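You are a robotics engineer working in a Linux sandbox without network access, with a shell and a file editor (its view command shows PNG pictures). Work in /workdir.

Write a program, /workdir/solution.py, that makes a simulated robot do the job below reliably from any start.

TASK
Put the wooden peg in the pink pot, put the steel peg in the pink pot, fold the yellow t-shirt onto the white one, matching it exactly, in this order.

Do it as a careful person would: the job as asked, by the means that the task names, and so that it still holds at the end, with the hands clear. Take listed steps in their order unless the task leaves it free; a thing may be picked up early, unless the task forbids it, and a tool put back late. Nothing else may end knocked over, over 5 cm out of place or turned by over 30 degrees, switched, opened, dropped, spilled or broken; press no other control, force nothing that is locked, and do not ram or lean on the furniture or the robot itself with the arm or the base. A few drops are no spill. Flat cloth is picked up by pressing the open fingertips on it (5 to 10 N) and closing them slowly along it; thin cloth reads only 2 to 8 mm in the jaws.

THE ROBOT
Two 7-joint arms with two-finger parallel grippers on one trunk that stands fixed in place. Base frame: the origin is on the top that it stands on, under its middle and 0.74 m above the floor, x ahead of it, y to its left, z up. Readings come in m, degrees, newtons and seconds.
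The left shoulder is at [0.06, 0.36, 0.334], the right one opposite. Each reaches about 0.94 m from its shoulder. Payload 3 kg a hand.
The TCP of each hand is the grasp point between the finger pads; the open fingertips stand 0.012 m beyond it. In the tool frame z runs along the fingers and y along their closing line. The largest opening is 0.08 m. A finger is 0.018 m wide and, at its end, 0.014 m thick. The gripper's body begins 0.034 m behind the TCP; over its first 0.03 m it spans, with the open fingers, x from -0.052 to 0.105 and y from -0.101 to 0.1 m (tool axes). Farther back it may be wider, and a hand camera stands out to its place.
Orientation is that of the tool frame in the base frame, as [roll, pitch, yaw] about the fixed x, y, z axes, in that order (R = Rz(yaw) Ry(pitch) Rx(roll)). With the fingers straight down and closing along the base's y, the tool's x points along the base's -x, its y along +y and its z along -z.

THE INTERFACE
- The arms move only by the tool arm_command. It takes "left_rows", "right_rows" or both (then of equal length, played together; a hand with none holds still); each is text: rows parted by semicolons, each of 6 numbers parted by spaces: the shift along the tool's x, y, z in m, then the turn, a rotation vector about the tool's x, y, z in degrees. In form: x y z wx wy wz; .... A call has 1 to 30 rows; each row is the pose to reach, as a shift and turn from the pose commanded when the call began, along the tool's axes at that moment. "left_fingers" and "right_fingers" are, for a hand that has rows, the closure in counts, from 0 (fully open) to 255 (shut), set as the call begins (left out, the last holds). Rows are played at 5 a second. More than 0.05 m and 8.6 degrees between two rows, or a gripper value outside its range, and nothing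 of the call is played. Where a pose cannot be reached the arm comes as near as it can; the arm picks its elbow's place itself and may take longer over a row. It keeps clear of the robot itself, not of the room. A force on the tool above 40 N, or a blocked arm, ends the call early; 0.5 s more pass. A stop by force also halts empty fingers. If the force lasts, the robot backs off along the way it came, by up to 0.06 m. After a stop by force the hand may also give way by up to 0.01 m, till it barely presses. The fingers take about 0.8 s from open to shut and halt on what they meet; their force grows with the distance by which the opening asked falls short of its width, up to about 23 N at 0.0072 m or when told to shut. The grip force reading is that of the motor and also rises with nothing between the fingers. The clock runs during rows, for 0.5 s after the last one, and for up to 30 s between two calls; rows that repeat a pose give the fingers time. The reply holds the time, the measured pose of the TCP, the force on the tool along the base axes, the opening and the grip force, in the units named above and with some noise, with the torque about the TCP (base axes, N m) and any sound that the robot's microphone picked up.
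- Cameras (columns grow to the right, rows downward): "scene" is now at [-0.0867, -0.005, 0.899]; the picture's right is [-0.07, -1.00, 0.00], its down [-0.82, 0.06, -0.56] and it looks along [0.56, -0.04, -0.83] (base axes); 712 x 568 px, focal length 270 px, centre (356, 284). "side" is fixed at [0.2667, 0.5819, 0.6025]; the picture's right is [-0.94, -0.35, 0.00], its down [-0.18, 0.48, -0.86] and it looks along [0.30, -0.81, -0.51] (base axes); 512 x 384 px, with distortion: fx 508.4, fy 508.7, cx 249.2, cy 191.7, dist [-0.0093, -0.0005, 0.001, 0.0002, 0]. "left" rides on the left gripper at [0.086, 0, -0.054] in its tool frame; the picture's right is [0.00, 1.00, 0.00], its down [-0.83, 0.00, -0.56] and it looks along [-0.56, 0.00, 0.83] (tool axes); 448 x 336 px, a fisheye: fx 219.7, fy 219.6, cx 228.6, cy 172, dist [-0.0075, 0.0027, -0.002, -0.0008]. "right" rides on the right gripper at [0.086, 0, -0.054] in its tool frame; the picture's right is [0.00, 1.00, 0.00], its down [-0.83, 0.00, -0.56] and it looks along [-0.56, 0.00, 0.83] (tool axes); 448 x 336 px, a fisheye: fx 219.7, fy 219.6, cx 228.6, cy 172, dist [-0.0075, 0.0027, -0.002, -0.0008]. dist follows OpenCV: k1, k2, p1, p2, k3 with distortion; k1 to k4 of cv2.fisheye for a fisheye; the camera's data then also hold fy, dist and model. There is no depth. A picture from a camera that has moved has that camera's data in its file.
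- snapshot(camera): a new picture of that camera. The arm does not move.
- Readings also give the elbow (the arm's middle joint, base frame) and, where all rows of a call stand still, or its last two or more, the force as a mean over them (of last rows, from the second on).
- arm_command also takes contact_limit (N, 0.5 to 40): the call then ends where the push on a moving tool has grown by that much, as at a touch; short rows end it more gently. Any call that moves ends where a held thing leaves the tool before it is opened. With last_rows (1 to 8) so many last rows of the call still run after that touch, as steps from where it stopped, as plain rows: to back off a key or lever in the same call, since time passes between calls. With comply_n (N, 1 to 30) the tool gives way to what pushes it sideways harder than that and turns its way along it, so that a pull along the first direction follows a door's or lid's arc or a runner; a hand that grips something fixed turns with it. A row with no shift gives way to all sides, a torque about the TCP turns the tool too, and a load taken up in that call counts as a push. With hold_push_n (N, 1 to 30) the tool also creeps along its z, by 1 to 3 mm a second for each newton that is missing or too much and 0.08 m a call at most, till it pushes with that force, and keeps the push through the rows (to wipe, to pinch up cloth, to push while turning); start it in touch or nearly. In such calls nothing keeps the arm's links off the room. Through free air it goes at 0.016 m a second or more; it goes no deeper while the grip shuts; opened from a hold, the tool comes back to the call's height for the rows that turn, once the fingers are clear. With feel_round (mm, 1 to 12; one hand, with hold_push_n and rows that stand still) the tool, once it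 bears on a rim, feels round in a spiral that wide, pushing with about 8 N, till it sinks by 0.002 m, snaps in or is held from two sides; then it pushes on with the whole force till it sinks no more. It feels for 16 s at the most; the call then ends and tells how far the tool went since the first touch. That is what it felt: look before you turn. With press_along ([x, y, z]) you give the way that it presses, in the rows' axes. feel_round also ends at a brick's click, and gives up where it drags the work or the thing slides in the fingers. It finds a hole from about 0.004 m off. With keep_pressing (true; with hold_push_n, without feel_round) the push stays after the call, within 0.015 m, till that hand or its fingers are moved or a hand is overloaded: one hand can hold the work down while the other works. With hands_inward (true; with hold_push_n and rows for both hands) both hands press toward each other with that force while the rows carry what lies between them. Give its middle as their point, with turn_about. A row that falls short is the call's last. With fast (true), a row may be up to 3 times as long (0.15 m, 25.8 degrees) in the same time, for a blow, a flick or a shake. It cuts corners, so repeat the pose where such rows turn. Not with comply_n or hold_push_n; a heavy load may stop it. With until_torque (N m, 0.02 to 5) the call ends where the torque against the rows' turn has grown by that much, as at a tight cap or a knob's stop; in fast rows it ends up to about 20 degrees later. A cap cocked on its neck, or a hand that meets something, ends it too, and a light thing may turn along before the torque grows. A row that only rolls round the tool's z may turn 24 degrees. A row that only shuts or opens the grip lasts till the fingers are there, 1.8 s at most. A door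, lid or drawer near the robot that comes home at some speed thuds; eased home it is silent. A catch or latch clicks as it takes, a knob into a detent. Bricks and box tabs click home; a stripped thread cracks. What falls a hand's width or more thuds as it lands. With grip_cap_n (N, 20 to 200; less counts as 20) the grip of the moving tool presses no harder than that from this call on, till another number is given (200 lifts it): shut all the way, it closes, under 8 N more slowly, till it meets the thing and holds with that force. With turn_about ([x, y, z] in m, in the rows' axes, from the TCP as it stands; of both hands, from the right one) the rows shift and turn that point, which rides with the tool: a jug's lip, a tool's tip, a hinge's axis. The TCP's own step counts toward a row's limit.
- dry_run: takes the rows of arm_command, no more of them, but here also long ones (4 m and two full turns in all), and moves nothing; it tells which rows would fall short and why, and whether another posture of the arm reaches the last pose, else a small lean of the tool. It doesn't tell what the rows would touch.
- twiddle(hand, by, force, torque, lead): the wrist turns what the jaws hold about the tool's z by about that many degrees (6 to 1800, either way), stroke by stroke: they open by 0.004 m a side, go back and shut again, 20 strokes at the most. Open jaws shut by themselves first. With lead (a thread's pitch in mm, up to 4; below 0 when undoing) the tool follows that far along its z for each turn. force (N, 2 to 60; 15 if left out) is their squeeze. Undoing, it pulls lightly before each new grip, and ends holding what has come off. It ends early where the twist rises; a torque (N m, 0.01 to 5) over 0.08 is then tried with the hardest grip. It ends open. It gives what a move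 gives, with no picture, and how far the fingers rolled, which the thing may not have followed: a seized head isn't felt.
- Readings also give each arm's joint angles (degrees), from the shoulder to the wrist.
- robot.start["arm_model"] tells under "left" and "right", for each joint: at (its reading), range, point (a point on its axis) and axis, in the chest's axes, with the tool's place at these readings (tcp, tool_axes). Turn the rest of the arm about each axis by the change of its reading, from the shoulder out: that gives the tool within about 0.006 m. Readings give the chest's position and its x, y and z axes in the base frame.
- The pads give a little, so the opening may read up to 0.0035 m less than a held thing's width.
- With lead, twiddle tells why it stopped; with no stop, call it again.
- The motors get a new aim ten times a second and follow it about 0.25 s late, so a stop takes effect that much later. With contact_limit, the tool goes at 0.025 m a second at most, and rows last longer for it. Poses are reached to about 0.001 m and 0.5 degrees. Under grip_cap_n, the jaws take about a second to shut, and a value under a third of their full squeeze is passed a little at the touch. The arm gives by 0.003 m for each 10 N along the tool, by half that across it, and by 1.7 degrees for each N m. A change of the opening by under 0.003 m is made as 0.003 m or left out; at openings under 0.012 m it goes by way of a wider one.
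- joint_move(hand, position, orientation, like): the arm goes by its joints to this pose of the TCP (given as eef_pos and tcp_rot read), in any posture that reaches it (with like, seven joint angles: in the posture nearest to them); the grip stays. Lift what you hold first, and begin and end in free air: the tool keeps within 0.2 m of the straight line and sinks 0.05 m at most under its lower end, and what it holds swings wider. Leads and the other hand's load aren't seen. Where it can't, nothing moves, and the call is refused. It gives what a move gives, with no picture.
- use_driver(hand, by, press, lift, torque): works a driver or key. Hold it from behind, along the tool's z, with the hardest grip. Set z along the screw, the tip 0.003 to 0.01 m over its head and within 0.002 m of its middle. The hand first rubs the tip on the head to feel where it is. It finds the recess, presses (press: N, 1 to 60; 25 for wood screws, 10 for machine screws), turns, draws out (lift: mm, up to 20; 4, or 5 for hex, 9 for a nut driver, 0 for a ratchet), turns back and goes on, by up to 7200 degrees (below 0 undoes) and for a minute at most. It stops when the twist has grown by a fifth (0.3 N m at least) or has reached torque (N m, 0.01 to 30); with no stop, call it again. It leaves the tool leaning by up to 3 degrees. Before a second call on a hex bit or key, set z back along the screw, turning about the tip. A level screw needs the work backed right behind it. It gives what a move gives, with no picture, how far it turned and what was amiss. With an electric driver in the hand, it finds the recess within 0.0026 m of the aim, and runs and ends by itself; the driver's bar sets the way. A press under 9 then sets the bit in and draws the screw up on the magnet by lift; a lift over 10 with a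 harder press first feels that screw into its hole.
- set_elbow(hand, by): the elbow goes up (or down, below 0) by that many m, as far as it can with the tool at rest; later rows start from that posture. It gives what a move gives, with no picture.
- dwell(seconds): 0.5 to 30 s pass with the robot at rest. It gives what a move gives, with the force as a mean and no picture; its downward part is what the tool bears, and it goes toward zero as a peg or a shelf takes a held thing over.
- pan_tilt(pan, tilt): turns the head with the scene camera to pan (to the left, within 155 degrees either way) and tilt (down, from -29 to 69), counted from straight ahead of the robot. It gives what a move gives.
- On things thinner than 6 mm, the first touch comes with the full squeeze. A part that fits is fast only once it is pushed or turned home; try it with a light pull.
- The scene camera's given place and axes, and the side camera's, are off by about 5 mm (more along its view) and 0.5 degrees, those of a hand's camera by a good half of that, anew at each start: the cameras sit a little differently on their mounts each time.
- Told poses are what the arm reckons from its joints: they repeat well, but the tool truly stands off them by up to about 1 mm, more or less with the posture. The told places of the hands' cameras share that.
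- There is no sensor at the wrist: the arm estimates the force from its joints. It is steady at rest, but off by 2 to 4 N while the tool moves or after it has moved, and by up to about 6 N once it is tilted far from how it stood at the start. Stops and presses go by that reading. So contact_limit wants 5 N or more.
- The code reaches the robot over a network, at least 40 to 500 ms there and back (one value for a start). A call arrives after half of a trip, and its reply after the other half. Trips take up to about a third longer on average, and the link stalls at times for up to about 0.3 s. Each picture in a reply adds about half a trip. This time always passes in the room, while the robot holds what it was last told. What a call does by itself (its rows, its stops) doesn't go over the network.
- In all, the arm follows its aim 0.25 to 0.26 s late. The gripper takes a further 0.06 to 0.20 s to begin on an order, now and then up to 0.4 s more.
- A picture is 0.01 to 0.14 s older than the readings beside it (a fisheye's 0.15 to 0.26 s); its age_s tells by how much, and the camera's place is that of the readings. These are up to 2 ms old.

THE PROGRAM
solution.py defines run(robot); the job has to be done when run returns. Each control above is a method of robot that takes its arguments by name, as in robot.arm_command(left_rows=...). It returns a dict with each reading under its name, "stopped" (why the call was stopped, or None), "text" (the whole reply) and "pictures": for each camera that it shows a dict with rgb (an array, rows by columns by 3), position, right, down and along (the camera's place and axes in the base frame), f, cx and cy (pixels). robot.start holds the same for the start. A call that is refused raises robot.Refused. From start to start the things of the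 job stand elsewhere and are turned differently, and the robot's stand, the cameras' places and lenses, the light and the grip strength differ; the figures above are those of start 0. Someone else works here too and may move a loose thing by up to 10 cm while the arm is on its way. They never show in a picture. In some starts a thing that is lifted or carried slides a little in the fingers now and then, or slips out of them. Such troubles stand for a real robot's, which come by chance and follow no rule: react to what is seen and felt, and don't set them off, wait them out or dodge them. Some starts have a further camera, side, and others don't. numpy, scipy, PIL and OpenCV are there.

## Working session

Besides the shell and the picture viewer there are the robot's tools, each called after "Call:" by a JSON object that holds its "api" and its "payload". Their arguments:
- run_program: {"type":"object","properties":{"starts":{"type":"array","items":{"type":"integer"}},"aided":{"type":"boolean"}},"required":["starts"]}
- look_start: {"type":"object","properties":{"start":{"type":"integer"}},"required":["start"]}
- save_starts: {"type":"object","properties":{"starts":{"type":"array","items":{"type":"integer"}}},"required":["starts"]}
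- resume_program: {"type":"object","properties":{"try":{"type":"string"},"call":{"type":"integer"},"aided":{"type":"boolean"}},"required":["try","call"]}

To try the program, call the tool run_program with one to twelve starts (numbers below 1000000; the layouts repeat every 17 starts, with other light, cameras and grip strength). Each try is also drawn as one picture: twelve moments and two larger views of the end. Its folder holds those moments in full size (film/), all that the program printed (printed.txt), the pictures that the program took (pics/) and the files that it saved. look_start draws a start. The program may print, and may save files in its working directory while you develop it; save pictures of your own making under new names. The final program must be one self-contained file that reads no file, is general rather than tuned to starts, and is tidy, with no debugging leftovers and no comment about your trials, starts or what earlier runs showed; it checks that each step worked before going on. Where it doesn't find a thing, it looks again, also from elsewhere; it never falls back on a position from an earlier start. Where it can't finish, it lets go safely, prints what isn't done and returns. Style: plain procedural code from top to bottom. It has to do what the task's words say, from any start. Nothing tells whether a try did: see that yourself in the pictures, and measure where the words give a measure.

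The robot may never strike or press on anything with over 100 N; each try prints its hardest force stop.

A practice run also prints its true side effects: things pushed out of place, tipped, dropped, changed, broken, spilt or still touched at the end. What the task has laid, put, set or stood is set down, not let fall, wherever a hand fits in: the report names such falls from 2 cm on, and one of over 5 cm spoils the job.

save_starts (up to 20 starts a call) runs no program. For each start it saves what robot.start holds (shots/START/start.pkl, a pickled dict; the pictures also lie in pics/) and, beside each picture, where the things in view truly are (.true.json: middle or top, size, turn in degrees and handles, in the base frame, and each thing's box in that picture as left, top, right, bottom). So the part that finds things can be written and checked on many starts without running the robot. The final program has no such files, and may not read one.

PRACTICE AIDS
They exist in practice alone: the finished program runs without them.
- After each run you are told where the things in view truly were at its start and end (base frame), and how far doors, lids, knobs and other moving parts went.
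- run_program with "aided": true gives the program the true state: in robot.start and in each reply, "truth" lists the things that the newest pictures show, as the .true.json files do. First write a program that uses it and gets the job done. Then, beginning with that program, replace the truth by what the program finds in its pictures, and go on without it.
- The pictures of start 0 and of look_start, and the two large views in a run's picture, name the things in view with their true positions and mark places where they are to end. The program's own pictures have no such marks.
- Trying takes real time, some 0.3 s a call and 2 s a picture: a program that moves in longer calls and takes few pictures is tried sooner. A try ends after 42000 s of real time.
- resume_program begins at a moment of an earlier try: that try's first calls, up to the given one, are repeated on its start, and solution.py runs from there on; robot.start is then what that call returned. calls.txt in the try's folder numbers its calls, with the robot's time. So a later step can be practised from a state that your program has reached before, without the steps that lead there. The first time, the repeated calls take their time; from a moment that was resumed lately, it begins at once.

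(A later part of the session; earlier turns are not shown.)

```bash
cd /workdir; cat dev/b_see.py dev/c_plan.py
```

```text
# ---------------------------------------------------------------- seeing

def project(cam, points):
    """Pixels of points in the base frame."""
    x, y, z = ((np.asarray(points, float) - cam["position"]) @ np.asarray(cam[axis]) for axis in ("right", "down", "along"))
    if cam.get("model") == "fisheye":
        radius = np.hypot(x, y) + 1e-12
        angle = np.arctan2(radius, z)
        scale = np.where(angle < 1.3, angle * np.polyval([*cam["dist"][::-1], 1], angle ** 2) / radius, 1e3)
    else:
        scale = 1 / np.maximum(z, 1e-6)
    return np.stack([cam["cx"] + cam["f"] * x * scale, cam["cy"] + cam.get("fy", cam["f"]) * y * scale], -1)


def top_view(cam, z):
    """A hand's picture laid on the grid at height z, and where it shows that plane past the hand's own fingers."""
    u, v = cv2.split(project(cam, np.dstack([GRID, np.full(GRID.shape[:2], z)])).astype(np.float32))
    right, down = np.abs(u - cam["cx"]) / cam["f"], (v - cam["cy"]) / cam["f"]
    clear = (v > 1) & (np.hypot(right, down) < 0.98) & (down < np.where(right < 0.26, 0.5, 0.24))
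    return cv2.remap(cam["rgb"].astype(np.float32), u, v, cv2.INTER_LINEAR), clear


def cells(points):
    """Grid indices of points."""
    index = np.clip(np.round((points - GRID[0, 0]) / CELL).astype(int), 0, np.array(GRID.shape[:2]) - 1)
    return index[..., 0], index[..., 1]


def within(middle, radius):
    return distance(GRID, middle) < radius


def hull_mask(points):
    mask = np.zeros(GRID.shape[:2], np.uint8)
    cv2.fillConvexPoly(mask, cv2.convexHull(np.stack(cells(points)[::-1], -1).astype(np.int32)), 1)
    return mask > 0


def morph(image, operation, radius):
    size = 2 * int(round(radius / CELL)) + 1
    kernel = cv2.getStructuringElement(cv2.MORPH_ELLIPSE, (size, size))
    return cv2.morphologyEx(image.astype(np.float32), operation, kernel).astype(image.dtype)


def blobs(mask, least):
    """The connected parts of a mask that have at least that area, largest first."""
    _, labels, stats, _ = cv2.connectedComponentsWithStats(mask.astype(np.uint8))
    return [labels == i for i in 1 + np.argsort(-stats[1:, 4]) if stats[i, 4] * CELL ** 2 >= least]


def coloured(image, *names):
    """Where an image has one of the named colours."""
    ranges = {"yellow": (28, 68, 0.46), "teal": (150, 215, 0.2), "blue": (180, 240, 0.16), "pink": (305, 355, 0.22)}
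    hue, saturation, value = cv2.split(cv2.cvtColor(image.astype(np.float32) / 255, cv2.COLOR_RGB2HSV))
    return np.any([(hue > low) & (hue < high) & (saturation > least) & (value > 0.11) for low, high, least in map(ranges.get, names)], axis=0)


def tints(view, blur):
    """Lightness, greenness and blueness as logarithms, so that the light and the colour cast only add a constant."""
    red, green, blue = cv2.split(np.log(cv2.GaussianBlur(view, (0, 0), blur) + 4))
    return (red + green + blue) / 3, green - 0.75 * red - 0.25 * blue, blue - red


def feet_mask():
    return within(SHOULDER["left"], 0.1) | within(SHOULDER["right"], 0.1) | within(MAST, 0.06)


def pile_mask(middle, angle):
    return hull_mask(placed(mirrored([PILE_SIZE / 2, -PILE_SIZE / 2]), middle, angle))


def find_shirt(cam, z=0.005):
    view, clear = top_view(cam, z)
    yellow = morph(coloured(view, "yellow") & S["near"], cv2.MORPH_OPEN, 0.002)
    for cloth in blobs(yellow, 0.008)[:1]:
        whole = ndimage.binary_fill_holes(morph(cloth, cv2.MORPH_CLOSE, 0.004))
        if (whole & clear).sum() > 0.9 * whole.sum():
            return {"mask": whole, "points": GRID[whole], "middle": GRID[whole].mean(0), "area": whole.sum() * CELL ** 2,
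                    "print": morph(whole & coloured(view, "teal"), cv2.MORPH_OPEN, 0.002).sum() * CELL ** 2}


def find_table(cams, shirt):
    """The surface that the robot stands on and that has the colour found around the shirt."""
    ring = morph(shirt["mask"], cv2.MORPH_DILATE, 0.07) & ~morph(shirt["mask"], cv2.MORPH_DILATE, 0.03)
    top = shirt["mask"].copy()
    for cam in cams:
        view, clear = top_view(cam, 0.0)
        if (ring & clear).sum() > 500:
            light, green, blue = (tint - np.median(tint[ring & clear]) for tint in tints(view, 2.5))
            top |= clear & (np.abs(green) < 0.028) & (np.abs(blue) < 0.16) & (light > -0.7)
    return hull_mask(np.vstack([GRID[blobs(morph(top, cv2.MORPH_OPEN, 0.024), 0)[0]], MAST, *SHOULDER.values()]))


def find_tubs(cam):
    """Large blue things that stand on the table."""
    view, clear = top_view(cam, 0.07)
    parts = blobs(morph(coloured(view, "blue") & clear, cv2.MORPH_OPEN, 0.02), 0.01)
    return [part for part in parts if S["table"][part].mean() > 0.2]


def find_pot(cam):
    """The middle of the pot's rim, and how much of its bottom is covered."""
    view, clear = top_view(cam, POT_TOP)
    pink = morph(coloured(view, "pink") & S["near"], cv2.MORPH_OPEN, 0.004)
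    for part in blobs(morph(pink, cv2.MORPH_CLOSE, 0.016), 0.003):
        middle, radius = cv2.minEnclosingCircle(GRID[part].astype(np.float32))
        if 0.9 < radius / POT_RADIUS < 1.4 and hull_mask(GRID[part]).sum() * CELL ** 2 > 0.75 * np.pi * POT_RADIUS ** 2:
            middle = middle + unit(heading(np.subtract(middle, cam["position"][:2]))) * max(0, radius - POT_RADIUS)
            return {"middle": middle, "covered": (within(middle, 0.04) & ~coloured(view, "pink")).sum() * CELL ** 2}


def detail(tint):
    """A tint less its background, which takes shadows away but not slim things."""
    coarse = np.clip((tint - np.median(tint)) * 70 + 128, 0, 255).astype(np.uint8)
    return (coarse - cv2.medianBlur(coarse, 25).astype(np.float32)) / 70


def find_peg(cam, kind):
    """A slim patch of sharp edges on the bare table: wooden if it is browner than the table, else steel."""
    view, clear = top_view(cam, PEG_SIZE[2] * 0.75)
    light, _, blue = tints(view, 0.8)
    if not (S["table"] & clear).any():
        return None
    dark = morph(light < np.percentile(light[S["table"] & clear], 70) - 1.15, cv2.MORPH_OPEN, 0.01)
    large = blobs(morph(coloured(view, "pink", "blue", "yellow"), cv2.MORPH_CLOSE, 0.004), 0.0025)
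    pile = morph(pile_mask(S["pile"]["middle"], S["pile"]["angle"]), cv2.MORPH_DILATE, 0.04)
    bare = morph(S["table"] & clear & ~np.any([feet_mask(), pile, dark, *large], axis=0), cv2.MORPH_ERODE, 0.008)
    window = ndimage.find_objects((S["table"] & clear).astype(int))[0]
    light, blue, bare = detail(light[window]), detail(blue[window]), bare[window]
    edges = np.minimum(np.hypot(*np.gradient(light)) + np.hypot(*np.gradient(blue)), 0.1)
    mean = lambda image, shape: cv2.filter2D(image, -1, (shape / shape.sum()).astype(np.float32))
    best = {"score": 0.018}
    for angle in np.arange(0, 180, 6.0):
        along, across = cv2.split(local(CELL * (np.moveaxis(np.indices((65, 65)), 0, -1) - 32), 0, angle))
        outside = np.maximum(np.abs(along) - PEG_SIZE[0] / 2, np.abs(across) - PEG_SIZE[1] / 2) - 0.002
        body, ring = np.clip(0.5 - outside / CELL, 0, 1), (outside > 0.002) * (outside < 0.016) * (1 + 3 * (np.abs(across) < 0.01))
        halves = [mean(edges * bare, body * (along * end > 0)) for end in (1, -1)]
        scores = 0.3 * np.maximum(*halves) + 0.7 * np.minimum(*halves) - 1.5 * mean(edges, ring)
        scores *= (mean(blue, body) < -0.06) == (kind == "wooden")
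        if scores.max() > best["score"]:
            best = {"middle": GRID[window][np.unravel_index(scores.argmax(), scores.shape)], "angle": angle, "score": scores.max()}
    return best if "middle" in best else None


def fit_pile(light, middle, angles):
    """Shifts and turns the outline of a folded shirt to where it is clearly lighter inside than outside."""
    edge = np.array(mirrored(np.linspace(PILE_OUTLINE[:-1], PILE_OUTLINE[1:], 6, endpoint=False).reshape(-1, 2)))
    middles, fits = GRID[within(middle, 0.05)], []
    for angle in angles:
        inner, outer = (light[cells(middles[:, None] + placed(edge * scale, 0, angle))] for scale in (0.96, 1.04))
        scores = np.clip(inner - outer, -0.15, 0.15).mean(1)
        fits.append({"middle": middles[scores.argmax()], "angle": wrap(angle), "score": scores.max()})
    return max(fits, key=lambda fit: fit["score"])


def find_pile(cam):
    """The white shirt, a little bluer than the table: its middle and the heading away from its collar, the rougher end."""
    view, clear = top_view(cam, PILE_TOP - 0.008)
    light, _, blue = tints(view, 1.5)
    plain = S["table"] & clear & ~feet_mask() & ~morph(coloured(view, "pink", "blue", "yellow"), cv2.MORPH_DILATE, 0.002)
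    if plain.sum() < 10000:
        return None
    blue = np.clip(blue - np.percentile(blue[plain], 35), -0.03, 0.12) * plain
    contrast = 1.5 * cv2.blur(blue, (80, 80)) - cv2.blur(blue, (170, 170)) / (cv2.blur(plain.astype(np.float32), (170, 170)) + 0.05)
    pile = fit_pile(light, GRID[np.unravel_index(np.argmax(np.where(plain, contrast, -1)), plain.shape)], np.arange(0, 180, 3.0))
    along, across = cv2.split(local(GRID, pile["middle"], pile["angle"]))
    rough = np.hypot(*np.gradient(light))
    back, front = (rough[(np.abs(along - s) < 0.03) & (np.abs(across) < 0.05)].mean() for s in (-0.065, 0.065))
    pile = fit_pile(light, pile["middle"], pile["angle"] + 180 * (front > back) + np.arange(-6, 6.1, 0.5))
    inside = pile_mask(pile["middle"], pile["angle"])
    bluer = blue[inside].mean() - np.median(blue[within(pile["middle"], 0.22) & ~inside & plain])
    say("   fit", pile, back / front, plain[inside].mean(), bluer)
    return pile if pile["score"] > 0.07 and plain[inside].mean() > 0.8 and bluer > 0.025 else None


def find_hem(shirt):
    """The end of the outline that is square and as wide as the body: its corners and the heading into the shirt."""
    ends = []
    for angle in np.arange(0, 360, 2.0):
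        points = local(shirt["points"][::3], 0, angle)
        start = np.percentile(points[:, 0], 0.5)
        end = points[points[:, 0] < start + 0.14]
        low, high = np.percentile(end[:, 1], [0.5, 99.5])
        fill = 3 * len(end) * CELL ** 2 / (0.142 * (high - low + 0.004))
        ends.append((fill - 2 * max(0, abs(high - low - SHIRT_WIDTH) - 0.015), angle, start))
    score, angle, _ = max(ends)
    for _ in range(2):
        points = local(shirt["points"], 0, angle)
        corners = placed([points[np.argsort(points[:, 0] - 0.8 * side * points[:, 1])[:6]].mean(0) + [-0.003, side * 0.003] for side in (1, -1)], 0, angle)
        angle += np.clip(wrap(heading(corners[0] - corners[1]) - 90 - angle), -12, 12)
    return {"score": score, "angle": wrap(angle), "corners": corners}


def body_frame(shirt, hem):
    """The middle of the hem, the heading from there to the collar, and the shirt's length."""
    origin, angle = hem["corners"].mean(0), hem["angle"]
    for weight in (0, 4):
        points = local(shirt["points"], origin, angle)
        centre = points[np.abs(points[:, 1]) < max(0.085, np.abs(points[:, 1]).min() + 0.01)]
        length = np.percentile(centre[:, 0], 99.9)
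        neck = (length, np.percentile(centre[centre[:, 0] > length - 0.022, 1], [2, 98]).mean())
        slope, offset = np.polyfit(*np.transpose([(s, span(points, 1, s).mean()) for s in np.arange(0.04, 0.23, 0.02)] + [neck] * weight), 1)
        origin, angle = placed([0, offset], origin, angle), angle + np.degrees(np.arctan(slope))
    return origin, angle, length


def flaws(shirt, origin, angle, length):
    """The areas by which the shirt's body, shoulders and sleeves differ clearly from those of one lying flat."""
    half = np.array(SHIRT_OUTLINE) * [np.clip(length / SHIRT_LENGTH, 0.95, 1.03), 1]
    flat = np.zeros(GRID.shape[:2], np.uint8)
    cv2.fillPoly(flat, [np.stack(cells(placed(np.vstack([half, half[::-1] * [1, -1]]), origin, angle))[::-1], -1).astype(np.int32)], 1)
    wrong = morph(flat > 0, cv2.MORPH_ERODE, 0.008) & ~shirt["mask"] | shirt["mask"] & ~morph(flat > 0, cv2.MORPH_DILATE, 0.008)
    along, across = np.abs(local(GRID[wrong], origin, angle)).T
    return np.sum([along < 0.22, (along > 0.3) & (across < 0.15), (along > 0.22) & (across > 0.15)], axis=1) * CELL ** 2


def search(find, hand, place, height, yaw=-90):
    """Looks for a thing from over a place and, failing that, from higher up and from around it."""
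    for shift, up, turn in (((0, 0), 0, 0), ((0, 0), 0.2, 90), ((-0.05, 0.15), 0.25, 90), ((-0.05, -0.15), 0.25, 90), ((-0.15, 0), 0.3, 0)):
        thing = find(look(hand, np.add(place, shift), min(height + up, 0.6), wrap(yaw + turn, 181)))
        if thing is not None:
            return thing
        say("   not found from", shift, up, turn)


def from_above(find, hand, place):
    """A small thing as seen from straight over it, wherever it is now."""
    for _ in range(4):
        thing = search(find, hand, place, 0.26, wrap(S["aim"][hand][3], 180))
        if thing is None or distance(thing["middle"], S["last look"]["position"]) < 0.035:
            break
        place = thing["middle"]
    return thing


def need(thing, trouble):
    """Passes a thing or a success on, or else ends the job with that trouble."""
    if not thing:
        raise RuntimeError(trouble)
    return thing


def survey():
    """Finds the shirt, the table, what stands on it and the pile."""
    S["near"] = within(np.array([0.3, 0]), 0.65)
    for x, y in ((0.43, 0.26), (0.33, 0.2), (0.5, 0.33)):
        travel({h: camera_pose(h, np.array([x, SIDE[h] * y]), 0.55, 0) for h in HANDS}, 0.08)
        cams = [snap(h) for h in HANDS]
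        seen = lambda find: next((thing for thing in map(find, cams) if thing), None)
        S["shirt"] = seen(find_shirt)
        if S["shirt"]:
            S["table"] = find_table(cams, S["shirt"])
            S["pile"] = seen(find_pile)
            if S["pile"]:
                S["near"] = morph(S["table"], cv2.MORPH_DILATE, 0.03)
                S["tubs"] = seen(find_tubs) or []
                return sorted(cams, key=lambda cam: -distance(cam["position"], S["pile"]["middle"]))
    raise RuntimeError("the yellow shirt or the pile was not found")


# ---------------------------------------------------------------- choosing places

def room_around(masks):
    """For each cell, the distance to the nearest of the masks; below zero inside them."""
    taken = np.any(masks, axis=0)
    return (ndimage.distance_transform_edt(~taken) - ndimage.distance_transform_edt(taken)) * CELL


def map_room(*more):
    """Where hands can go low, and where cloth can lie."""
    tall = [feet_mask(), within(S["pot"]["middle"], POT_RADIUS), *S["tubs"]]
    S["hand room"] = room_around(tall)
    S["cloth room"] = room_around([~S["table"], *tall, *more])


def reach_cost(hand, places, z=0.0):
    radius = distance(places, SHOULDER[hand])
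    nearest, farthest = (0.345, 0.76) if z < 0.1 else (0.27, 0.785 - 0.25 * (z - 0.15) ** 2)
    return 0.02 * (radius - 0.55) ** 2 + 2 * np.maximum(0, nearest - radius) ** 2 + 6 * np.maximum(0, radius - farthest) ** 2


def bump_cost(places, closing, camera):
    """How far a low hand's body and camera would come too near to standing things."""
    parts = [unit(closing) * k for k in (-0.075, -0.035, 0.035, 0.075)] + [camera * 0.08]
    return sum(4 * np.maximum(0, 0.05 - S["hand room"][cells(places + part)]) ** 2 for part in parts)


def grip_cost(places, closing, z):
    """Of two hands at their places: reach, standing things, and the arms' crossing."""
    apart = np.reshape(places["left"] - places["right"], (-1, 2))[0]
    outward = unit(closing + 90) * np.sign(unit(closing + 90) @ apart)
    cost = 0.3 * max(0, 0.3 * np.linalg.norm(apart) - apart[1]) ** 2
    for hand in HANDS:
        cost = cost + reach_cost(hand, places[hand], z) + (z < 0.1) * bump_cost(places[hand], closing, SIDE[hand] * outward)
    return cost


def place_cost(origins, angle, outline, grips):
    """Of cloth and of the grips on it. Its outline is a list of (place along it, half width there);
    a grip is (left hand's point, right hand's, closing heading, height, whether the hands may swap)."""
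    at = lambda point: origins + placed(point, 0, angle)
    cost = sum(10 * np.maximum(0, 0.015 - S["cloth room"][cells(at((s, t)))]) ** 2 for s, half in outline for t in np.linspace(-half, half, 6))
    for a, b, closing, z, either in grips:
        ways = [(a, b), (b, a)] if either else [(a, b)]
        cost = cost + np.min([grip_cost({"left": at(left), "right": at(right)}, angle + closing, z) for left, right in ways], axis=0)
    return cost


def best_place(angles, outline, grips, extra=lambda origins, angle: 0):
    """The origin and heading on the table that cost least."""
    origins = GRID[::5, ::5][S["table"][::5, ::5]]
    costs = np.array([place_cost(origins, angle, outline, grips) + extra(origins, angle) for angle in angles])
    i, j = np.unravel_index(costs.argmin(), costs.shape)
    say("   place", origins[j].round(3), angles[i], "cost %.4f" % costs.min())
    return origins[j], float(angles[i])


def side_by_side(s, half, z):
    return (s, half), (s, -half), 0, z, False


def spreading_place(heap):
    """Where the hands end when they lay the shirt down by its sleeves, and the way they go."""
    outline = [(0.05, 0.21), (0.02, 0.23), (-0.08, 0.17), (-0.17, 0.16), (-0.26, 0.16), (-0.34, 0.14)]
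    half = SLEEVE_SPAN / 2 - 0.022
    grips = [side_by_side(0, half, 0), side_by_side(-0.34, half, 0.4), side_by_side(-0.26, HEM_GRIP, 0)]
    extra = lambda origins, angle: 0.1 * distance(origins - unit(angle) * 0.12, heap) ** 2 + 6e-6 * angle ** 2
    return best_place(np.arange(-60, 61, 5), outline, grips, extra)


def turning_place():
    """Where the hem can be laid so that each hand reaches both of its corners."""
    outline = [(0, 0.16), (0.1, 0.16), (0.2, 0.16), (0.28, 0.2), (0.34, 0.18)]
    grips = [side_by_side(0, HEM_GRIP, 0), side_by_side(0, -HEM_GRIP, 0)]
    return best_place(np.arange(70, 111, 5), outline, grips)


def folding_place():
    """Where the flat shirt can lie with all grips of its folds in reach."""
    outline = [(0, 0.156), (0.08, 0.156), (0.16, 0.156), (0.26, 0.21), (0.35, 0.225), (0.39, 0.14), (SHIRT_LENGTH, 0.05)]
    grips = [side_by_side(0, HEM_GRIP, 0), side_by_side(0.42, HEM_GRIP, 0.48), side_by_side(0, PACKET_GRIP, 0), side_by_side(0.39, PACKET_GRIP, 0)]
    grips += [((0.016, side * 0.156), (0.36, side * 0.21), 90, 0, True) for side in (1, -1)]
    return best_place(np.arange(-60, 71, 3), outline, grips)


def stacking_place(pile, side):
    """Where the pile, pushed from one side, is in the reach of both hands."""
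    outline = [(s, 0.08) for s in (-0.11, 0, 0.125)]
    grips = [side_by_side(0.1, PACKET_GRIP, 0.12), side_by_side(-0.13, PACKET_GRIP, 0.3)]
    lengths = np.arange(0.05, 0.42, 0.01)
    options = []
    for turn in np.arange(-18, 19, 2):
        angle = pile["angle"] + turn
        lane = pile["middle"] + unit(angle - 90 * side) * lengths[:, None]
        cost = place_cost(lane, angle, outline, grips) + 0.1 * np.cumsum(place_cost(lane, angle, outline, [])) + 0.02 * lengths + 2e-5 * turn ** 2
        options.append((cost.min(), tuple(lane[cost.argmin()]), angle))
    say("   stack", min(options))
    return {"middle": np.array(min(options)[1]), "angle": min(options)[2]}


def resting_place(fold, angle):
    """Where the folded shirt can wait, as straight behind its fold as may be."""
    outline = [(s, 0.105) for s in (0, 0.08, 0.16, 0.23)]
    extra = lambda origins, a: local(origins, fold, angle) ** 2 @ [0.02, 0.2] + 3e-6 * (a - angle) ** 2
    return best_place(angle + np.arange(-30, 31, 5), outline, [side_by_side(0, PACKET_GRIP, 0)], extra)


def assign(a, b, closing):
    """Which hand takes which of two points."""
    return min({"left": a, "right": b}, {"left": b, "right": a}, key=lambda places: grip_cost(places, closing, 0))


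def best_hand(*places):
    return min(HANDS, key=lambda hand: sum(reach_cost(hand, place) for place in places))
```

```bash
cd /workdir; cat dev/d_pegs.py dev/z_debug.py dev/build.py
```

```text
# ---------------------------------------------------------------- the pegs

def has_peg(hand):
    return 0.008 < jaws(hand) < 0.026


def free_yaw(hand, place, yaws):
    """Of some yaws, the one that keeps the hand clear of standing things and turns it least."""
    cost = lambda yaw: bump_cost(place, yaw + 90, -unit(yaw)) + 1e-3 * twist_cost(hand, yaw, place) + 2e-6 * abs(yaw - S["aim"][hand][3])
    return min((wound(hand, yaw, place) for yaw in yaws), key=cost)


def grasp_peg(hand, kind, peg):
    """Takes the peg across its middle and lifts it; near the other arm's foot the wrist leans away. Gives the grip's pose, or None."""
    map_room()
    middle, foot = peg["middle"], SHOULDER[other(hand)]
    yaw = free_yaw(hand, middle, [peg["angle"], peg["angle"] + 180])
    tilt = lean(yaw, heading(foot - middle), np.clip(390 * (0.2 - distance(foot, middle)), 0, 25))
    height = 0.0175 if tilt.any() else 0.02 if bump_cost(middle, yaw + 90, -unit(yaw)) else 0.0145
    at = lambda z: {hand: np.array([*middle, z, yaw, *tilt])}
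    if tilt.any():
        travel({hand: at(0.13)[hand] + [*unit(heading(middle - foot)) * 0.12, 0, 0, 0, 0]})
    travel(at(0.09), 0.08)
    seen = find_peg(snap(hand), kind)
    say("   hover", kind, peg, seen, truth(kind))
    if seen and seen["score"] > 0.028 and distance(seen["middle"], middle) > 0.022:
        return None
    if move([at(0.042)], 0.05, 0.12) and move([at(height)], contact_limit=8):
        play(rows_in_place([hand], 5), 0)
    tell("peg shut")
    move([at(height + 0.066 + 0.0007 * abs(tilt[0]))], None if has_peg(hand) else 0.05, 0.12)
    if tilt.any():
        move([shifted([hand], unit(heading(middle - foot)) * 0.1, 0)], speed=0.12)
    return at(height)[hand] if has_peg(hand) else None


def set_in_pot(hand, grip, below):
    """Carries the held peg over the pot and sets it down inside, across the one below. True if it got there."""
    reach_down = grip[2] + PEG_SIZE[0] / 2 * np.sin(np.radians(abs(grip[4])))
    first = grip[3] if below is None else below + 90
    S["hand room"] = room_around([feet_mask(), *S["tubs"]])
    for _ in range(4):
        middle = S["pot"]["middle"]
        yaw = free_yaw(hand, middle, first + np.arange(0, 360, 15 if bump_cost(middle, first + 90, -unit(first)) else 180))
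        at = lambda z: {hand: [*middle, z, yaw, 0, 0]}
        move([at(reach_down + 0.066)], speed=0.15)
        seen = find_pot(snap(hand))
        say("   over", S["pot"], seen, truth("pink"), truth("wooden"), truth("steel"))
        if seen is None and has_peg(hand):
            move([at(0.2)])
            seen = find_pot(snap(hand))
        if seen is None or not has_peg(hand):
            return False
        if distance(seen["middle"], middle) < 0.011:
            break
        S["pot"] = seen
    rest = max(reach_down, grip[2] + (0 if below is None else PEG_SIZE[2] - 0.002)) + 0.005
    move([at(reach_down + 0.058)], speed=0.1)
    move([at(rest)], contact_limit=6)
    tell("peg down")
    inside = has_peg(hand) and measured(hand)[2] < reach_down + 0.034
    if inside:
        play(rows_in_place([hand], 4), 0.032)
    move([at(reach_down + 0.08)], speed=0.12)
    return inside


def lay_back(hand, grip):
    """Sets a peg that did not go in down where it was taken, to take it anew."""
    move([{hand: grip + [0, 0, 0.075, 0, 0, 0]}, {hand: grip + [0, 0, 0.02, 0, 0, 0]}], speed=0.12)
    move([{hand: grip}], contact_limit=6)
    let_go([hand])


def put_peg(hand, kind, cams, below):
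    """Puts a peg in the pot and sees it lie there. Gives the heading along which it lies."""
    find = lambda cam: find_peg(cam, kind)
    covered = S["pot"]["covered"]
    place = max(filter(None, map(find, cams + [S["last look"]])), key=lambda peg: peg["score"], default=S["pot"])["middle"]
    for _ in range(6):
        peg = need(from_above(find, hand, place), "the %s peg was not found" % kind)
        place, grip = peg["middle"], grasp_peg(hand, kind, peg)
        inside = grip is not None and set_in_pot(hand, grip, below)
        yaw = S["aim"][hand][3]
        if has_peg(hand):
            lay_back(hand, grip)
        aimed_at = S["pot"]["middle"]
        S["pot"] = need(from_above(find_pot, hand, aimed_at), "the pot was not found")
        say("   in pot?", kind, inside, S["pot"], covered, truth(kind))
        if S["pot"]["covered"] > 0.0003 + (0 if inside and distance(S["pot"]["middle"], aimed_at) < 0.015 else covered):
            return yaw
    raise RuntimeError("the %s peg could not be put in the pot" % kind)


def choose_peg_hand(cams):
    """The hand that reaches the pot best, which it then looks into."""
    place = next(filter(None, map(find_pot, cams)), S["shirt"])["middle"]
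    hand = best_hand(place, *(peg["middle"] for peg in (find_peg(cams[0], "wooden"),) if peg))
    S["pot"] = need(from_above(find_pot, hand, place), "the pot was not found")
    return hand


import os, time, pickle
T0 = time.time()
try:
    KEY = int(os.getcwd().split("start")[-1])
except ValueError:
    KEY = -1


def P(name, default):
    return VARIANTS.get(KEY, {}).get(name, VARIANTS.get("all", {}).get(name, default))


def brief(x):
    if isinstance(x, dict):
        return "{" + " ".join("%s:%s" % (k, brief(v)) for k, v in x.items() if k not in ("points", "mask")) + "}"
        return "[" + " ".join(brief(v) for v in x) + "]"
    if isinstance(x, (float, np.floating)):
        return "%.0f" % x if abs(x) > 3 else "%.4f" % x if abs(x) < 0.005 and x else "%.3f" % x
    return str(x)


def say(*a):
    with open("log.txt", "a") as f:
        print(*map(brief, a), file=f)


def tell(tag=""):
    r = S["reply"]
    say("[%s] t=%.1f real=%.0f" % (tag, r["time_s"], time.time() - T0),
        *["| %s %s F%s w%.4f" % (h[0], " ".join("%.3f" % v if i < 3 else "%.0f" % v for i, v in enumerate(measured(h))), r[h + "_wrist_force"], r[h + "_gripper_width"]) for h in HANDS])


def remarks(reply):
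    return [x[:170] for x in reply["text"].split("\n") if not x.startswith(("left_", "right_", "time_s", "chest", "head", "truth"))][:1]


def keep(camera, reply):
    S["snap"] = reply
    S["n"] = S.get("n", 0) + 1
    pickle.dump(dict(cam=reply["pictures"][camera], truth=reply.get("truth"), tag=camera, aim=dict(S["aim"]), t=S["reply"]["time_s"]), open("shot%03d_%s.pkl" % (S["n"], camera), "wb"))
    with open("log.txt", "a") as f:
        f.write("#%d" % S["n"])
    return reply


def truth(name):
    for t in S.get("snap", {}).get("truth", None) or []:
        if t["name"].startswith(name):
            return {k: v for k, v in t.items() if k not in ("box", "size", "foot_top_z", "name", "corners")}


def trace(reply):
    with open("joints.txt", "a") as f:
        print("%.1f" % reply["time_s"], *["| %s %s q %s" % (h[0], " ".join("%.3f" % v if i < 3 else "%.0f" % v for i, v in enumerate(measured(h))), " ".join("%.0f" % v for v in reply[h + "_joint angles"])) for h in HANDS], file=f)
"""build.py 'VARIANTS dict' -> solution.py with logging;  build.py final -> without."""
import sys,re,ast
src="".join(open('/workdir/dev/'+f).read() for f in ('a_base.py','b_see.py','c_plan.py','d_pegs.py','e_shirt.py'))
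if sys.argv[1]=='final':
    src="".join(l for l in src.splitlines(True) if not re.match(r'\s*(say|tell)\(',l) and '# DEBUG' not in l)
    src=re.sub(r'\bP\("\w+", ([^()]+)\)',r'\1',src)
    src=src.replace('keep(camera, S["robot"].snapshot(camera=camera))','S["robot"].snapshot(camera=camera)')
else:
    src+=open('/workdir/dev/z_debug.py').read()+"\n\nVARIANTS = "+sys.argv[1]+"\n"
ast.parse(src); open('/workdir/solution.py','w').write(src)
```

```bash
cd /workdir; cat dev/e_shirt.py
```

```text
# ---------------------------------------------------------------- handling cloth

def see_shirt(place, height=0.57, z=0.005):
    shirt = S["shirt"] = need(search(lambda cam: find_shirt(cam, z), "left", place, height), "the yellow shirt was not found")
    say("see: area %.4f print %.4f" % (shirt["area"], shirt["print"]), truth("yellow"))
    tell("see")
    return shirt


def pinch(edges, into, yaws, opening=0.038, bite=0.022, floor=0.0, least=0.001, scoop=True):
    """Presses the open fingertips on the cloth's edge and closes them along it. True if every hand has cloth."""
    hands = list(edges)
    at = lambda z: {h: [*(edges[h] + unit(into) * (bite - opening / 2)), floor + TIP + z, yaws[h], 0, 0] for h in hands}
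    apart = edges[hands[0]] - edges[hands[-1]]
    wider = unit(heading(apart)) * max(0, 0.14 - np.linalg.norm(apart) / 2) * (len(hands) - 1)
    if not travel(eased({h: pose + np.array([*wider * (1 if h == hands[0] else -1), 0, 0, 0, 0]) for h, pose in at(0.17).items()}), opening):
        return False
    for attempt in range(3):
        play(rows_to([at(0)], 0.025, rows_to([at(0.016)], 0.03) if attempt else rows_to([at(0.085), at(0.016)])), opening)
        tell("pressed")
        push = {h: S["reply"][h + "_wrist_force"][2] for h in hands}
        shift = {h: np.array([*unit(into) * (opening / 2 - 0.004) * scoop, np.clip((push[h] - 9) * 0.0003, -0.002, 0.004)]) for h in hands}
        if not play(rows_in_place(hands, 4, shift), 0):
            play(rows_in_place(hands, 4), 0)
        tell("shut")
        hands = [h for h in hands if jaws(h) < least]
        if not hands or attempt == 2:
            break
        bite, opening = bite + 0.01, opening + 0.006
        play(rows_to([shifted(hands, (0, 0), 0.016)], 0.08, rows_in_place(hands, 3)), opening)
    return holding(edges)


def holding(hands):
    return all(0.001 <= jaws(h) < 0.025 for h in hands)


def let_go(hands, wipe=(0, 0), opening=0.04):
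    """Opens the jaws, strokes the pinched edge flat and rises."""
    rows = rows_to([shifted(hands, wipe, 0.01)], 0.08, rows_in_place(hands, 4))
    rows = rows_to([eased({h: [*pose[:2], pose[2] + 0.1, pose[3], 0, 0] for h, pose in rows[-1].items()})], after=rows)
    if not play(rows, opening):
        move([shifted(hands, (0, 0), 0.1)], opening)


def carry(legs, speed=0.22):
    """Carries cloth along. True if every hand got to the end with it."""
    move(legs, speed=speed)
    tell("carried")
    return holding(legs[-1]) and all(np.linalg.norm(measured(h)[:3] - pose[:3]) < 0.03 for h, pose in legs[-1].items())


def put_down():
    """Lowers whatever the hands still hold to the table before they open."""
    hands = [h for h in HANDS if holding([h])]
    if hands:
        low = eased({h: [*S["aim"][h][:2], 0.07, S["aim"][h][3], 0, 0] for h in hands if S["aim"][h][2] > 0.07})
        if low and all(S["table"][cells(pose[:2])] for pose in low.values()):
            move([low], speed=0.12)
    for hand in HANDS:
        if jaws(hand) < 0.03 or S["aim"][hand][2] < 0.1:
            let_go([hand], opening=0.05)


# ---------------------------------------------------------------- laying the shirt flat

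def spread(points):
    """Takes the two points of the shirt that are farthest apart, draws them apart in the air and lays it down."""
    hull = cv2.convexHull(points.astype(np.float32))[:, 0].astype(float)
    gaps = distance(hull[:, None], hull[None])
    a, b = hull[list(np.unravel_index(gaps.argmax(), gaps.shape))]
    ends = assign(a, b, heading(a - b) + 90)
    across = wrap(heading(ends["left"] - ends["right"]) - 90) + 90
    end, angle = spreading_place(points.mean(0))
    at = lambda s, z: pair(end + unit(angle) * s, angle + 90, SLEEVE_SPAN / 2 - 0.022, z)
    if not pinch({h: ends[h] - SIDE[h] * 0.022 * unit(across) for h in HANDS}, across - 90, outward_yaws(across), 0.05, 0.025, scoop=False):
        return None
    lift = {h: S["aim"][h] + [*(SIDE[h] * 0.02 * unit(across)), 0.08, 0, 0, 0] for h in HANDS}
    if not carry([lift, at(-0.28, 0.41), at(-0.34, 0.38), at(0, 0.035)]):
        return None
    let_go(HANDS, unit(angle) * 0.02, 0.05)
    S["shirt"]["middle"] = end - unit(angle) * 0.12
    return "spread"


def print_in_sight():
    """Whether the head's camera sees the print on the shirt that hangs by its hem."""
    cam = snap("scene")
    middle = (S["aim"]["left"] + S["aim"]["right"])[:3] / 2 - [0, 0, 0.3]
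    column, row = project(cam, middle).astype(int)
    count = coloured(cam["rgb"], "teal")[max(row - 14, 0):row + 14, max(column - 18, 0):column + 18].sum()
    say("   print pixels", count)
    return count > 12


def shake(toward):
    """Shakes the hanging shirt out and lets it come to rest."""
    play([shifted(HANDS, unit(toward) * 0.045 * (-1) ** k, 0) for k in range(6)] + [shifted(HANDS, (0, 0), 0)] * 4, fast=True)
    tell("shaken")
    return holding(HANDS)


def hang_out(hem, faces_right):
    """Hangs the shirt by its hem. Lays it back up for folding or, if it faces the wrong way, aside for the hands to change corners."""
    corners = dict(zip(HANDS, hem["corners"]))
    across = wrap(heading(corners["left"] - corners["right"]) - 90) + 90
    if not -25 < across < 205:
        corners, across = dict(zip(HANDS, hem["corners"][::-1])), wrap(across + 90) + 90
    half = min(HEM_GRIP, distance(*hem["corners"]) / 2)
    origin, angle = folding_place()
    at = lambda s, z, tilt=0: pair(origin + unit(angle) * s, angle + 90, half, z, tilt)
    if not pinch({h: corners[h] - SIDE[h] * 0.014 * unit(across) for h in HANDS}, hem["angle"], outward_yaws(across), 0.035, 0.02):
        return None
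    if not (carry([shifted(HANDS, unit(hem["angle"]) * 0.08, 0.2), at(0.27, 0.5)]) and shake(angle) and carry([at(0.42, 0.48, 10)], 0.15)):
        return None
    if faces_right or faces_right is None and print_in_sight():
        outcome, legs = "flat", [at(0.42, 0.44, 10), at(0.24, 0.25), at(0.07, 0.07), at(0, 0.025)]
    else:
        start, across = origin + unit(angle) * 0.3, angle + 90
        origin, angle = turning_place()
        at = lambda s, z: pair(origin + unit(angle) * s, angle - 90 + 70 * (z - 0.024), half, z)
        halfway = pair((start + origin + unit(angle) * 0.2) / 2, (across + angle - 60) / 2, half, 0.48)
        outcome, legs = "aside", [halfway, at(0.3, 0.47), at(0.3, 0.43), at(0.11, 0.24), at(0.165, 0.185), at(0.05, 0.06), at(0, 0.024)]
    if not carry(legs):
        return None
    let_go(HANDS, unit(angle) * -0.02)
    S["shirt"]["middle"] = origin + unit(angle) * 0.2
    return outcome


def lay_flat():
    """Works the shirt until it lies open and back up. Gives it with its frame."""
    outcome, lays = None, 0
    for _ in range(10):
        shirt = see_shirt(S["shirt"]["middle"])
        hem = find_hem(shirt)
        origin, angle, length = body_frame(shirt, hem)
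        wrong = flaws(shirt, origin, angle, length)
        say("   hem score %.3f length %.3f" % (hem["score"], length), origin.round(3), angle, wrong * 1e4, outcome)
        is_open = outcome == "flat" and hem["score"] > 0.9 and shirt["area"] > 0.12 and length > SHIRT_LENGTH - 0.035
        back_up = shirt["print"] < 0.0005
        lays += outcome == "flat"
        if is_open and back_up and np.all(wrong < FLAW_LIMITS * (1 + lays) / 2):
            return shirt, origin, angle, length
        if hem["score"] < 0.85 or shirt["area"] < 0.06:
            outcome = spread(shirt["points"])
        elif outcome == "flat" and lays % 3 == 0:
            outcome = spread(shirt["points"][local(shirt["points"], origin, angle)[:, 0] > 0.6 * length])
        else:
            outcome = hang_out(hem, True if outcome == "aside" else back_up if is_open else None)
        if not outcome:
            put_down()
    raise RuntimeError("the shirt could not be laid flat")


# ---------------------------------------------------------------- folding

def fold_over(edges, goals, toward, end_z, **grip):
    """Pinches the edge points and turns them over onto the goal points."""
    away = {h: edges[h] - edges.get(other(h), SHOULDER[other(h)]) for h in edges}
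    cost = lambda h, yaw: 0.1 * (twist_cost(h, yaw, edges[h]) + twist_cost(h, yaw, goals[h])) + unit(yaw) @ unit(heading(away[h]))
    yaws = {h: min((wound(h, toward + turn, edges[h]) for turn in (90, -90)), key=lambda yaw: cost(h, yaw)) for h in edges}
    if not pinch(edges, toward, yaws, **grip):
        return False
    starts = {h: S["aim"][h] for h in edges}
    ends = {h: goals[h] - unit(toward) * (unit(toward) @ (starts[h][:2] - edges[h]) + 0.004) for h in edges}

    def arc(h, part):
        z = starts[h][2] + (end_z - starts[h][2]) * part + 0.375 * distance(ends[h], starts[h]) * np.sin(np.pi * part)
        return [*(starts[h][:2] + (ends[h] - starts[h][:2]) * (1 - np.cos(np.pi * part)) / 2), z, yaws[h], 0, 0]

    steps = max(8, int(max(distance(goals[h], edges[h]) for h in edges) / 0.028))
    parts = np.insert(np.linspace(0, 1, steps + 1)[1:], -1, 1 - 0.33 / steps)
    done = carry([eased({h: arc(h, part) for h in edges}) for part in parts], 0.245)
    let_go(edges, unit(toward) * 0.02) if done else put_down()
    return done


def fold_sides(shirt, origin, angle, length):
    """Turns each side with its sleeve onto the back, the hem's end a little narrower. Gives the strip, or None."""
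    for side in (1, -1):
        for attempt in range(3):
            points = local(shirt["points"], origin, angle) * [1, side]
            hem = np.array([span(points, 0, min(0.13, span(points, 1, 0.025)[1] - 0.02))[0] + 0.016, span(points, 1, 0.025)[1]])
            sleeve = np.array([length - 0.065, span(points, 1, length - 0.065, 0.004)[1]])
            if attempt and points[:, 1].max() > sleeve[1] + 0.02:
                sleeve = points[np.argmax(points[:, 1] - (points[:, 0] < 0.2))]
            creases = (PILE_SIZE[1] / 2 - 0.008, PILE_SIZE[1] / 2)
            moves = [(placed(point * [1, side], origin, angle), placed([point[0], side * (2 * crease - point[1])], origin, angle), point[1] - crease)
                     for point, crease in zip((hem, sleeve), creases)]
            say("   side", side, hem, sleeve)
            hands = {h: moves[place is not moves[0][0]] for h, place in assign(moves[0][0], moves[1][0], angle + 90).items()}
            hands = {h: job for h, job in hands.items() if job[2] > 0.03}
            if not hands:
                break
            if attempt == 2:
                return None
            if not fold_over({h: job[0] for h, job in hands.items()}, {h: job[1] for h, job in hands.items()}, angle - 90 * side, 0.024):
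                put_down()
            shirt = see_shirt(origin + unit(angle) * 0.21, 0.5)
    return shirt


def fold_half(strip, origin, angle):
    """Turns the hem onto the shoulders, a little short of them. Gives the packet, or None."""
    points = local(strip["points"], origin, angle)
    low, high = (np.mean([span(points, 1, s).mean() for s in stretch]) for stretch in ((0.02, 0.04, 0.06), (0.3, 0.33, 0.36)))
    neck = span(points, 0, high, 0.07)[1]
    edges = {h: placed([span(points, 0, low + SIDE[h] * PACKET_GRIP)[0], low + SIDE[h] * PACKET_GRIP], origin, angle) for h in HANDS}
    goals = {h: placed([neck - P("short", 0.023), high + SIDE[h] * PACKET_GRIP], origin, angle) for h in HANDS}
    if not fold_over(edges, goals, angle, 0.032, opening=0.04, bite=0.024, floor=0.002):
        put_down()
    return see_packet(origin + unit(angle) * 0.32, angle)


def see_packet(place, angle, floor=0.0):
    """The folded shirt's outline and rectangle; the heading runs from its fold into it."""
    packet = see_shirt(place, 0.42, floor + 0.015)
    packet["middle"], packet["angle"], packet["size"] = box_of(packet["points"], angle, 15)
    packet["neat"] = np.abs(packet["size"] - PILE_SIZE).max() < 0.03 and packet["area"] > 0.88 * np.prod(packet["size"])
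    say("   packet", packet["middle"].round(3), packet["angle"], packet["size"].round(3), "fill %.3f" % (packet["area"] / np.prod(packet["size"])), packet["neat"])
    return packet


def fold_shirt():
    """Gives the shirt folded to the pile's size, back up."""
    for _ in range(2):
        shirt, origin, angle, length = lay_flat()
        strip = fold_sides(shirt, origin, angle, length)
        if strip:
            packet = fold_half(strip, origin, angle)
            if packet["size"][0] > 0.38 and packet["size"][1] < 0.22:
                packet = fold_half(packet, origin, angle)
            if packet["neat"]:
                return packet
    raise RuntimeError("the shirt did not fold neatly")


# ---------------------------------------------------------------- stacking

def take_fold(packet, floor=0.0):
    """Pinches all layers of the folded shirt near both ends of its fold."""
    middle, angle = packet["middle"], packet["angle"]
    points = local(packet["points"], middle, angle)
    across = wrap(angle, 180) + 90
    edges = [placed([span(points, 0, t)[0], t], middle, angle) for t in (PACKET_GRIP, -PACKET_GRIP)]
    edges = dict(zip(HANDS, sorted(edges, key=lambda edge: -edge @ unit(across))))
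    return pinch(edges, angle, outward_yaws(across), P("fw", 0.052), P("fbite", 0.03), floor + 0.004, least=0.0032)


def draw_back(packet):
    """Draws the folded shirt along the table to where it is out of the pile's way. Gives its middle and heading there."""
    fold = packet["middle"] - unit(packet["angle"]) * packet["size"][0] / 2
    place, angle = resting_place(fold, packet["angle"])
    if distance(place, fold) < 0.02:
        return packet["middle"], packet["angle"]
    if take_fold(packet):
        carry([shifted(HANDS, unit(packet["angle"]) * -0.02, 0.014), *(pair(place + unit(angle) * 0.012, angle + 90, PACKET_GRIP, z) for z in (0.03, 0.024))], 0.15)
    let_go(HANDS, unit(angle) * -0.02, 0.045)
    return place + unit(angle) * 0.11, angle


def push_pile(pile, goal, tilt):
    """Slides the pile with the open fingertips against the long side of its lowest shirt."""
    way = heading(goal["middle"] - pile["middle"])
    side = np.sign(np.sin(np.radians(pile["angle"] - way)))
    hand = best_hand(S["home"]["middle"])
    travel({other(hand): parked(other(hand))})

    def at(part, angle, gap, z):
        place = placed([0, side * (PILE_SIZE[1] / 2 + gap)], pile["middle"] + (goal["middle"] - pile["middle"]) * part, angle)
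        return {hand: [*place, z, wound(hand, angle + 90 * side, S["home"]["middle"]), -tilt, 0]}

    along = pile["angle"] + np.clip(wrap(way + 90 * side - pile["angle"]), -20, 20)
    z = P("push_z", 0.0165)
    travel(at(0, pile["angle"], 0.05, 0.16), 0.08)
    if move([at(0, pile["angle"], 0.042, 0.04)]) and move([at(0, pile["angle"], 0.04, z)], speed=0.06):
        move([at(0, pile["angle"], 0.013, z), at(0.2, along, 0.013, z), at(0.8, along, 0.013, z), at(1, goal["angle"], 0.013, z + 0.001)], speed=0.08)
    tell("pushed")
    back = unit(goal["angle"] + 90 * side) * 0.025
    move([shifted([hand], back, 0.006), shifted([hand], 2 * back, 0.15)])


def see_pile(place):
    pile = need(search(find_pile, "left", place, 0.42), "the pile was not found")
    say("   pile", pile, truth("folded white"), truth("folded blue"))
    return pile


def lay_on(pile, packet):
    """Hangs the pinched shirt by its fold and lays it on the pile, collar first, which turns it front up."""
    length = packet["size"][0]
    hang, touch, end = length - 0.015, P("touch", -0.132), length / 2 - 0.022
    at = lambda s, z: pair(pile["middle"] + unit(pile["angle"]) * s, pile["angle"] + 90, PACKET_GRIP, PILE_TOP + TIP + z)
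    lift = [eased(shifted(HANDS, unit(packet["angle"]) * s, z)) for s, z in ((0.03, 0.1), (0.11, 0.21), (0.13, 0.27))]
    bulge = P("bulge", 0.014)
    down = [at(touch, hang), at((touch + end) / 2 + bulge, hang / 2 + bulge), at(end - 0.015, 0.035), at(end, 0.016)]
    if carry(lift + [at(touch - 0.02, hang + 0.04)], 0.15) and carry(down, 0.12):
        let_go(HANDS, unit(pile["angle"]) * 0.02, 0.05)


def matches(packet, pile):
    """Whether the shirt lies front up and square on the pile, neither over its edges nor short of them."""
    low, high = np.percentile(local(packet["points"], pile["middle"], pile["angle"]), [0.2, 99.8], axis=0)
    over = np.concatenate([high, -low]) - np.tile(PILE_SIZE / 2, 2)
    say("   misfit", over.round(3))
    return packet["neat"] and packet["print"] > 0.0005 and over.max() < 0.015 and over.min() > -0.025


def stack(packet):
    """Brings the pile within reach of both hands, lays the shirt on it and pushes it back. True if the shirt matches it."""
    home = pile = S["home"] = see_pile(S["pile"]["middle"])
    map_room()
    goal = stacking_place(home, SIDE[best_hand(home["middle"])])
    lane = pile_mask(home["middle"], home["angle"]) | pile_mask(goal["middle"], goal["angle"])
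    map_room(morph(hull_mask(GRID[lane]), cv2.MORPH_DILATE, 0.015))
    place, angle, floor = *draw_back(packet), 0.0
    for _ in range(3):
        if distance(pile["middle"], goal["middle"]) > 0.04:
            push_pile(pile, goal, 15)
            pile = S["away"] = see_pile(goal["middle"])
    for tries_left in (3, 2, 1, 0):
        packet = see_packet(place, angle, floor)
        done = floor > 0 and matches(packet, pile)
        if done and not (P("relay", False) and tries_left == 2) or not packet["neat"] or not tries_left:
            break
        if take_fold(packet, floor):
            lay_on(pile, packet)
            place, angle, floor = pile["middle"], pile["angle"] + 180, PILE_TOP
        put_down()
    snap("side") if "side" in S["robot"].start["pictures"] else None  # DEBUG
    return_pile(pile, packet)
    return done


def return_pile(pile, packet):
    """Pushes the pile back to where it stood. If the shirt covers it, that shows how far it went."""
    home, covered = S["home"], distance(packet["middle"], pile["middle"]) < 0.15
    for _ in range(3):
        if distance(pile["middle"], home["middle"]) < 0.025:
            break
        push_pile(pile, home, 32)
        if covered:
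            before, packet = packet, see_packet(home["middle"], home["angle"] + 180, PILE_TOP)
            pile = {"middle": pile["middle"] + packet["middle"] - before["middle"], "angle": pile["angle"] + wrap(packet["angle"] - before["angle"])}
        else:
            pile = see_pile(home["middle"])
        say("   back", pile, home, truth("folded white"), truth("folded blue"))
    S["away"] = distance(pile["middle"], home["middle"]) > 0.045


# ---------------------------------------------------------------- the job

def run(robot):
    S.update(robot=robot, reply=robot.start, moving=[], away=None, table=np.ones(GRID.shape[:2], bool))
    S["aim"] = {hand: measured(hand) for hand in HANDS}
    todo = ["put the wooden peg in the pot", "put the steel peg in the pot", "fold the yellow shirt", "match it to the white one"]
    try:
        cams = survey()
        hand, below = choose_peg_hand(cams), None
        say("survey", hand, S["pile"], S["pot"], len(S["tubs"]), truth("pink"))
        for kind in ("wooden", "steel"):
            below = put_peg(hand, kind, cams, below)
            todo.pop(0)
        if P("pegs_only", False): return  # DEBUG
        map_room(pile_mask(S["pile"]["middle"], S["pile"]["angle"]))
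        packet = fold_shirt()
        todo.pop(0)
        need(stack(packet), "the shirt does not lie squarely on the pile")
        todo.pop(0)
    except (RuntimeError, robot.Refused) as trouble:
        say("TROUBLE", trouble, __import__("traceback").format_exc())
        print("Stopped:", trouble)
        put_down()
    travel({hand: parked(hand) for hand in HANDS}, 0.08)
    if S["away"]:
        todo.append("push the pile back to its place")
    print("Not done: " + "; ".join(todo) if todo else "Done.")
    tell("end")
```

```bash
cd /workdir; cat dev/exp.py; grep -E "place|hem score" runs/018_start151/log.txt | cut -c1-200; ls runs | grep -E "start(15|32|49|66|83|100|117|134|151)$"; grep -l dry_run dev/*.py dev_0*/*.py runs/*/calls.txt 2>/dev/null | head; for r in runs/*_start{117,134}; do echo $r; grep -E "hem score" $r/log.txt | cut -c1-200; done
```

```text
"""exp.py FILE 'VARIANTS': the debug build with an experiment appended."""
import sys,os
os.system("python3 /workdir/dev/build.py '%s'"%sys.argv[2])
open('/workdir/solution.py','a').write(open(sys.argv[1]).read())
   hem score 0.695 length 0.153 [0.397 0.127] -158 [415 255 68] None
   place [0.470 0.040] -45 cost 0.0159
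   hem score 0.959 length 0.235 [0.314 0.163] -40 [77 253 75] spread
   place [0.220 -0.010] 45 cost 0.0502
   hem score 1.001 length 0.430 [0.210 -0.019] 44 [0.000 0.000 1.280] flat
   place [0.300 0.030] 43 cost 0.0015
004_start15
004_start32
010_start100
011_start117
012_start117
013_start117
014_start117
015_start134
018_start151
019_start100
019_start15
019_start32
019_start49
019_start66
019_start83
dev/e3.py
dev/k1.py
dev_015/e3.py
dev_017/e3.py
dev_017/k1.py
runs/004_start1/calls.txt
runs/004_start2/calls.txt
runs/004_start3/calls.txt
runs/013_start117/calls.txt
runs/016_start2/calls.txt
runs/011_start117
runs/012_start117
runs/013_start117
runs/014_start117
runs/015_start134
   hem score 0.689 length 0.122 [0.378 0.115] 185 None
   hem score 0.967 length 0.247 [0.295 0.148] -37 spread
   hem score 0.996 length 0.424 [0.229 -0.044] 55 flat
   hem score 0.932 length 0.180 [0.452 0.145] 147 None
   hem score 0.585 length 0.160 [0.244 0.140] -156 False
   hem score 0.580 length 0.167 [0.176 0.058] 86 False
   hem score 0.579 length 0.166 [0.175 0.060] 85 False
   hem score 0.579 length 0.169 [0.249 0.138] -159 False
   hem score 0.579 length 0.167 [0.175 0.059] 85 False
   hem score 0.580 length 0.167 [0.176 0.058] 86 False
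   hem score 0.577 length 0.167 [0.175 0.059] 85 False
   hem score 0.580 length 0.165 [0.177 0.059] 86 False
   hem score 0.582 length 0.168 [0.246 0.137] -159 False
   hem score 0.579 length 0.167 [0.177 0.057] 85 False
   hem score 0.579 length 0.167 [0.173 0.057] 85 Falsegrep: runs/011_start117/log.txt: No such file or directory
```

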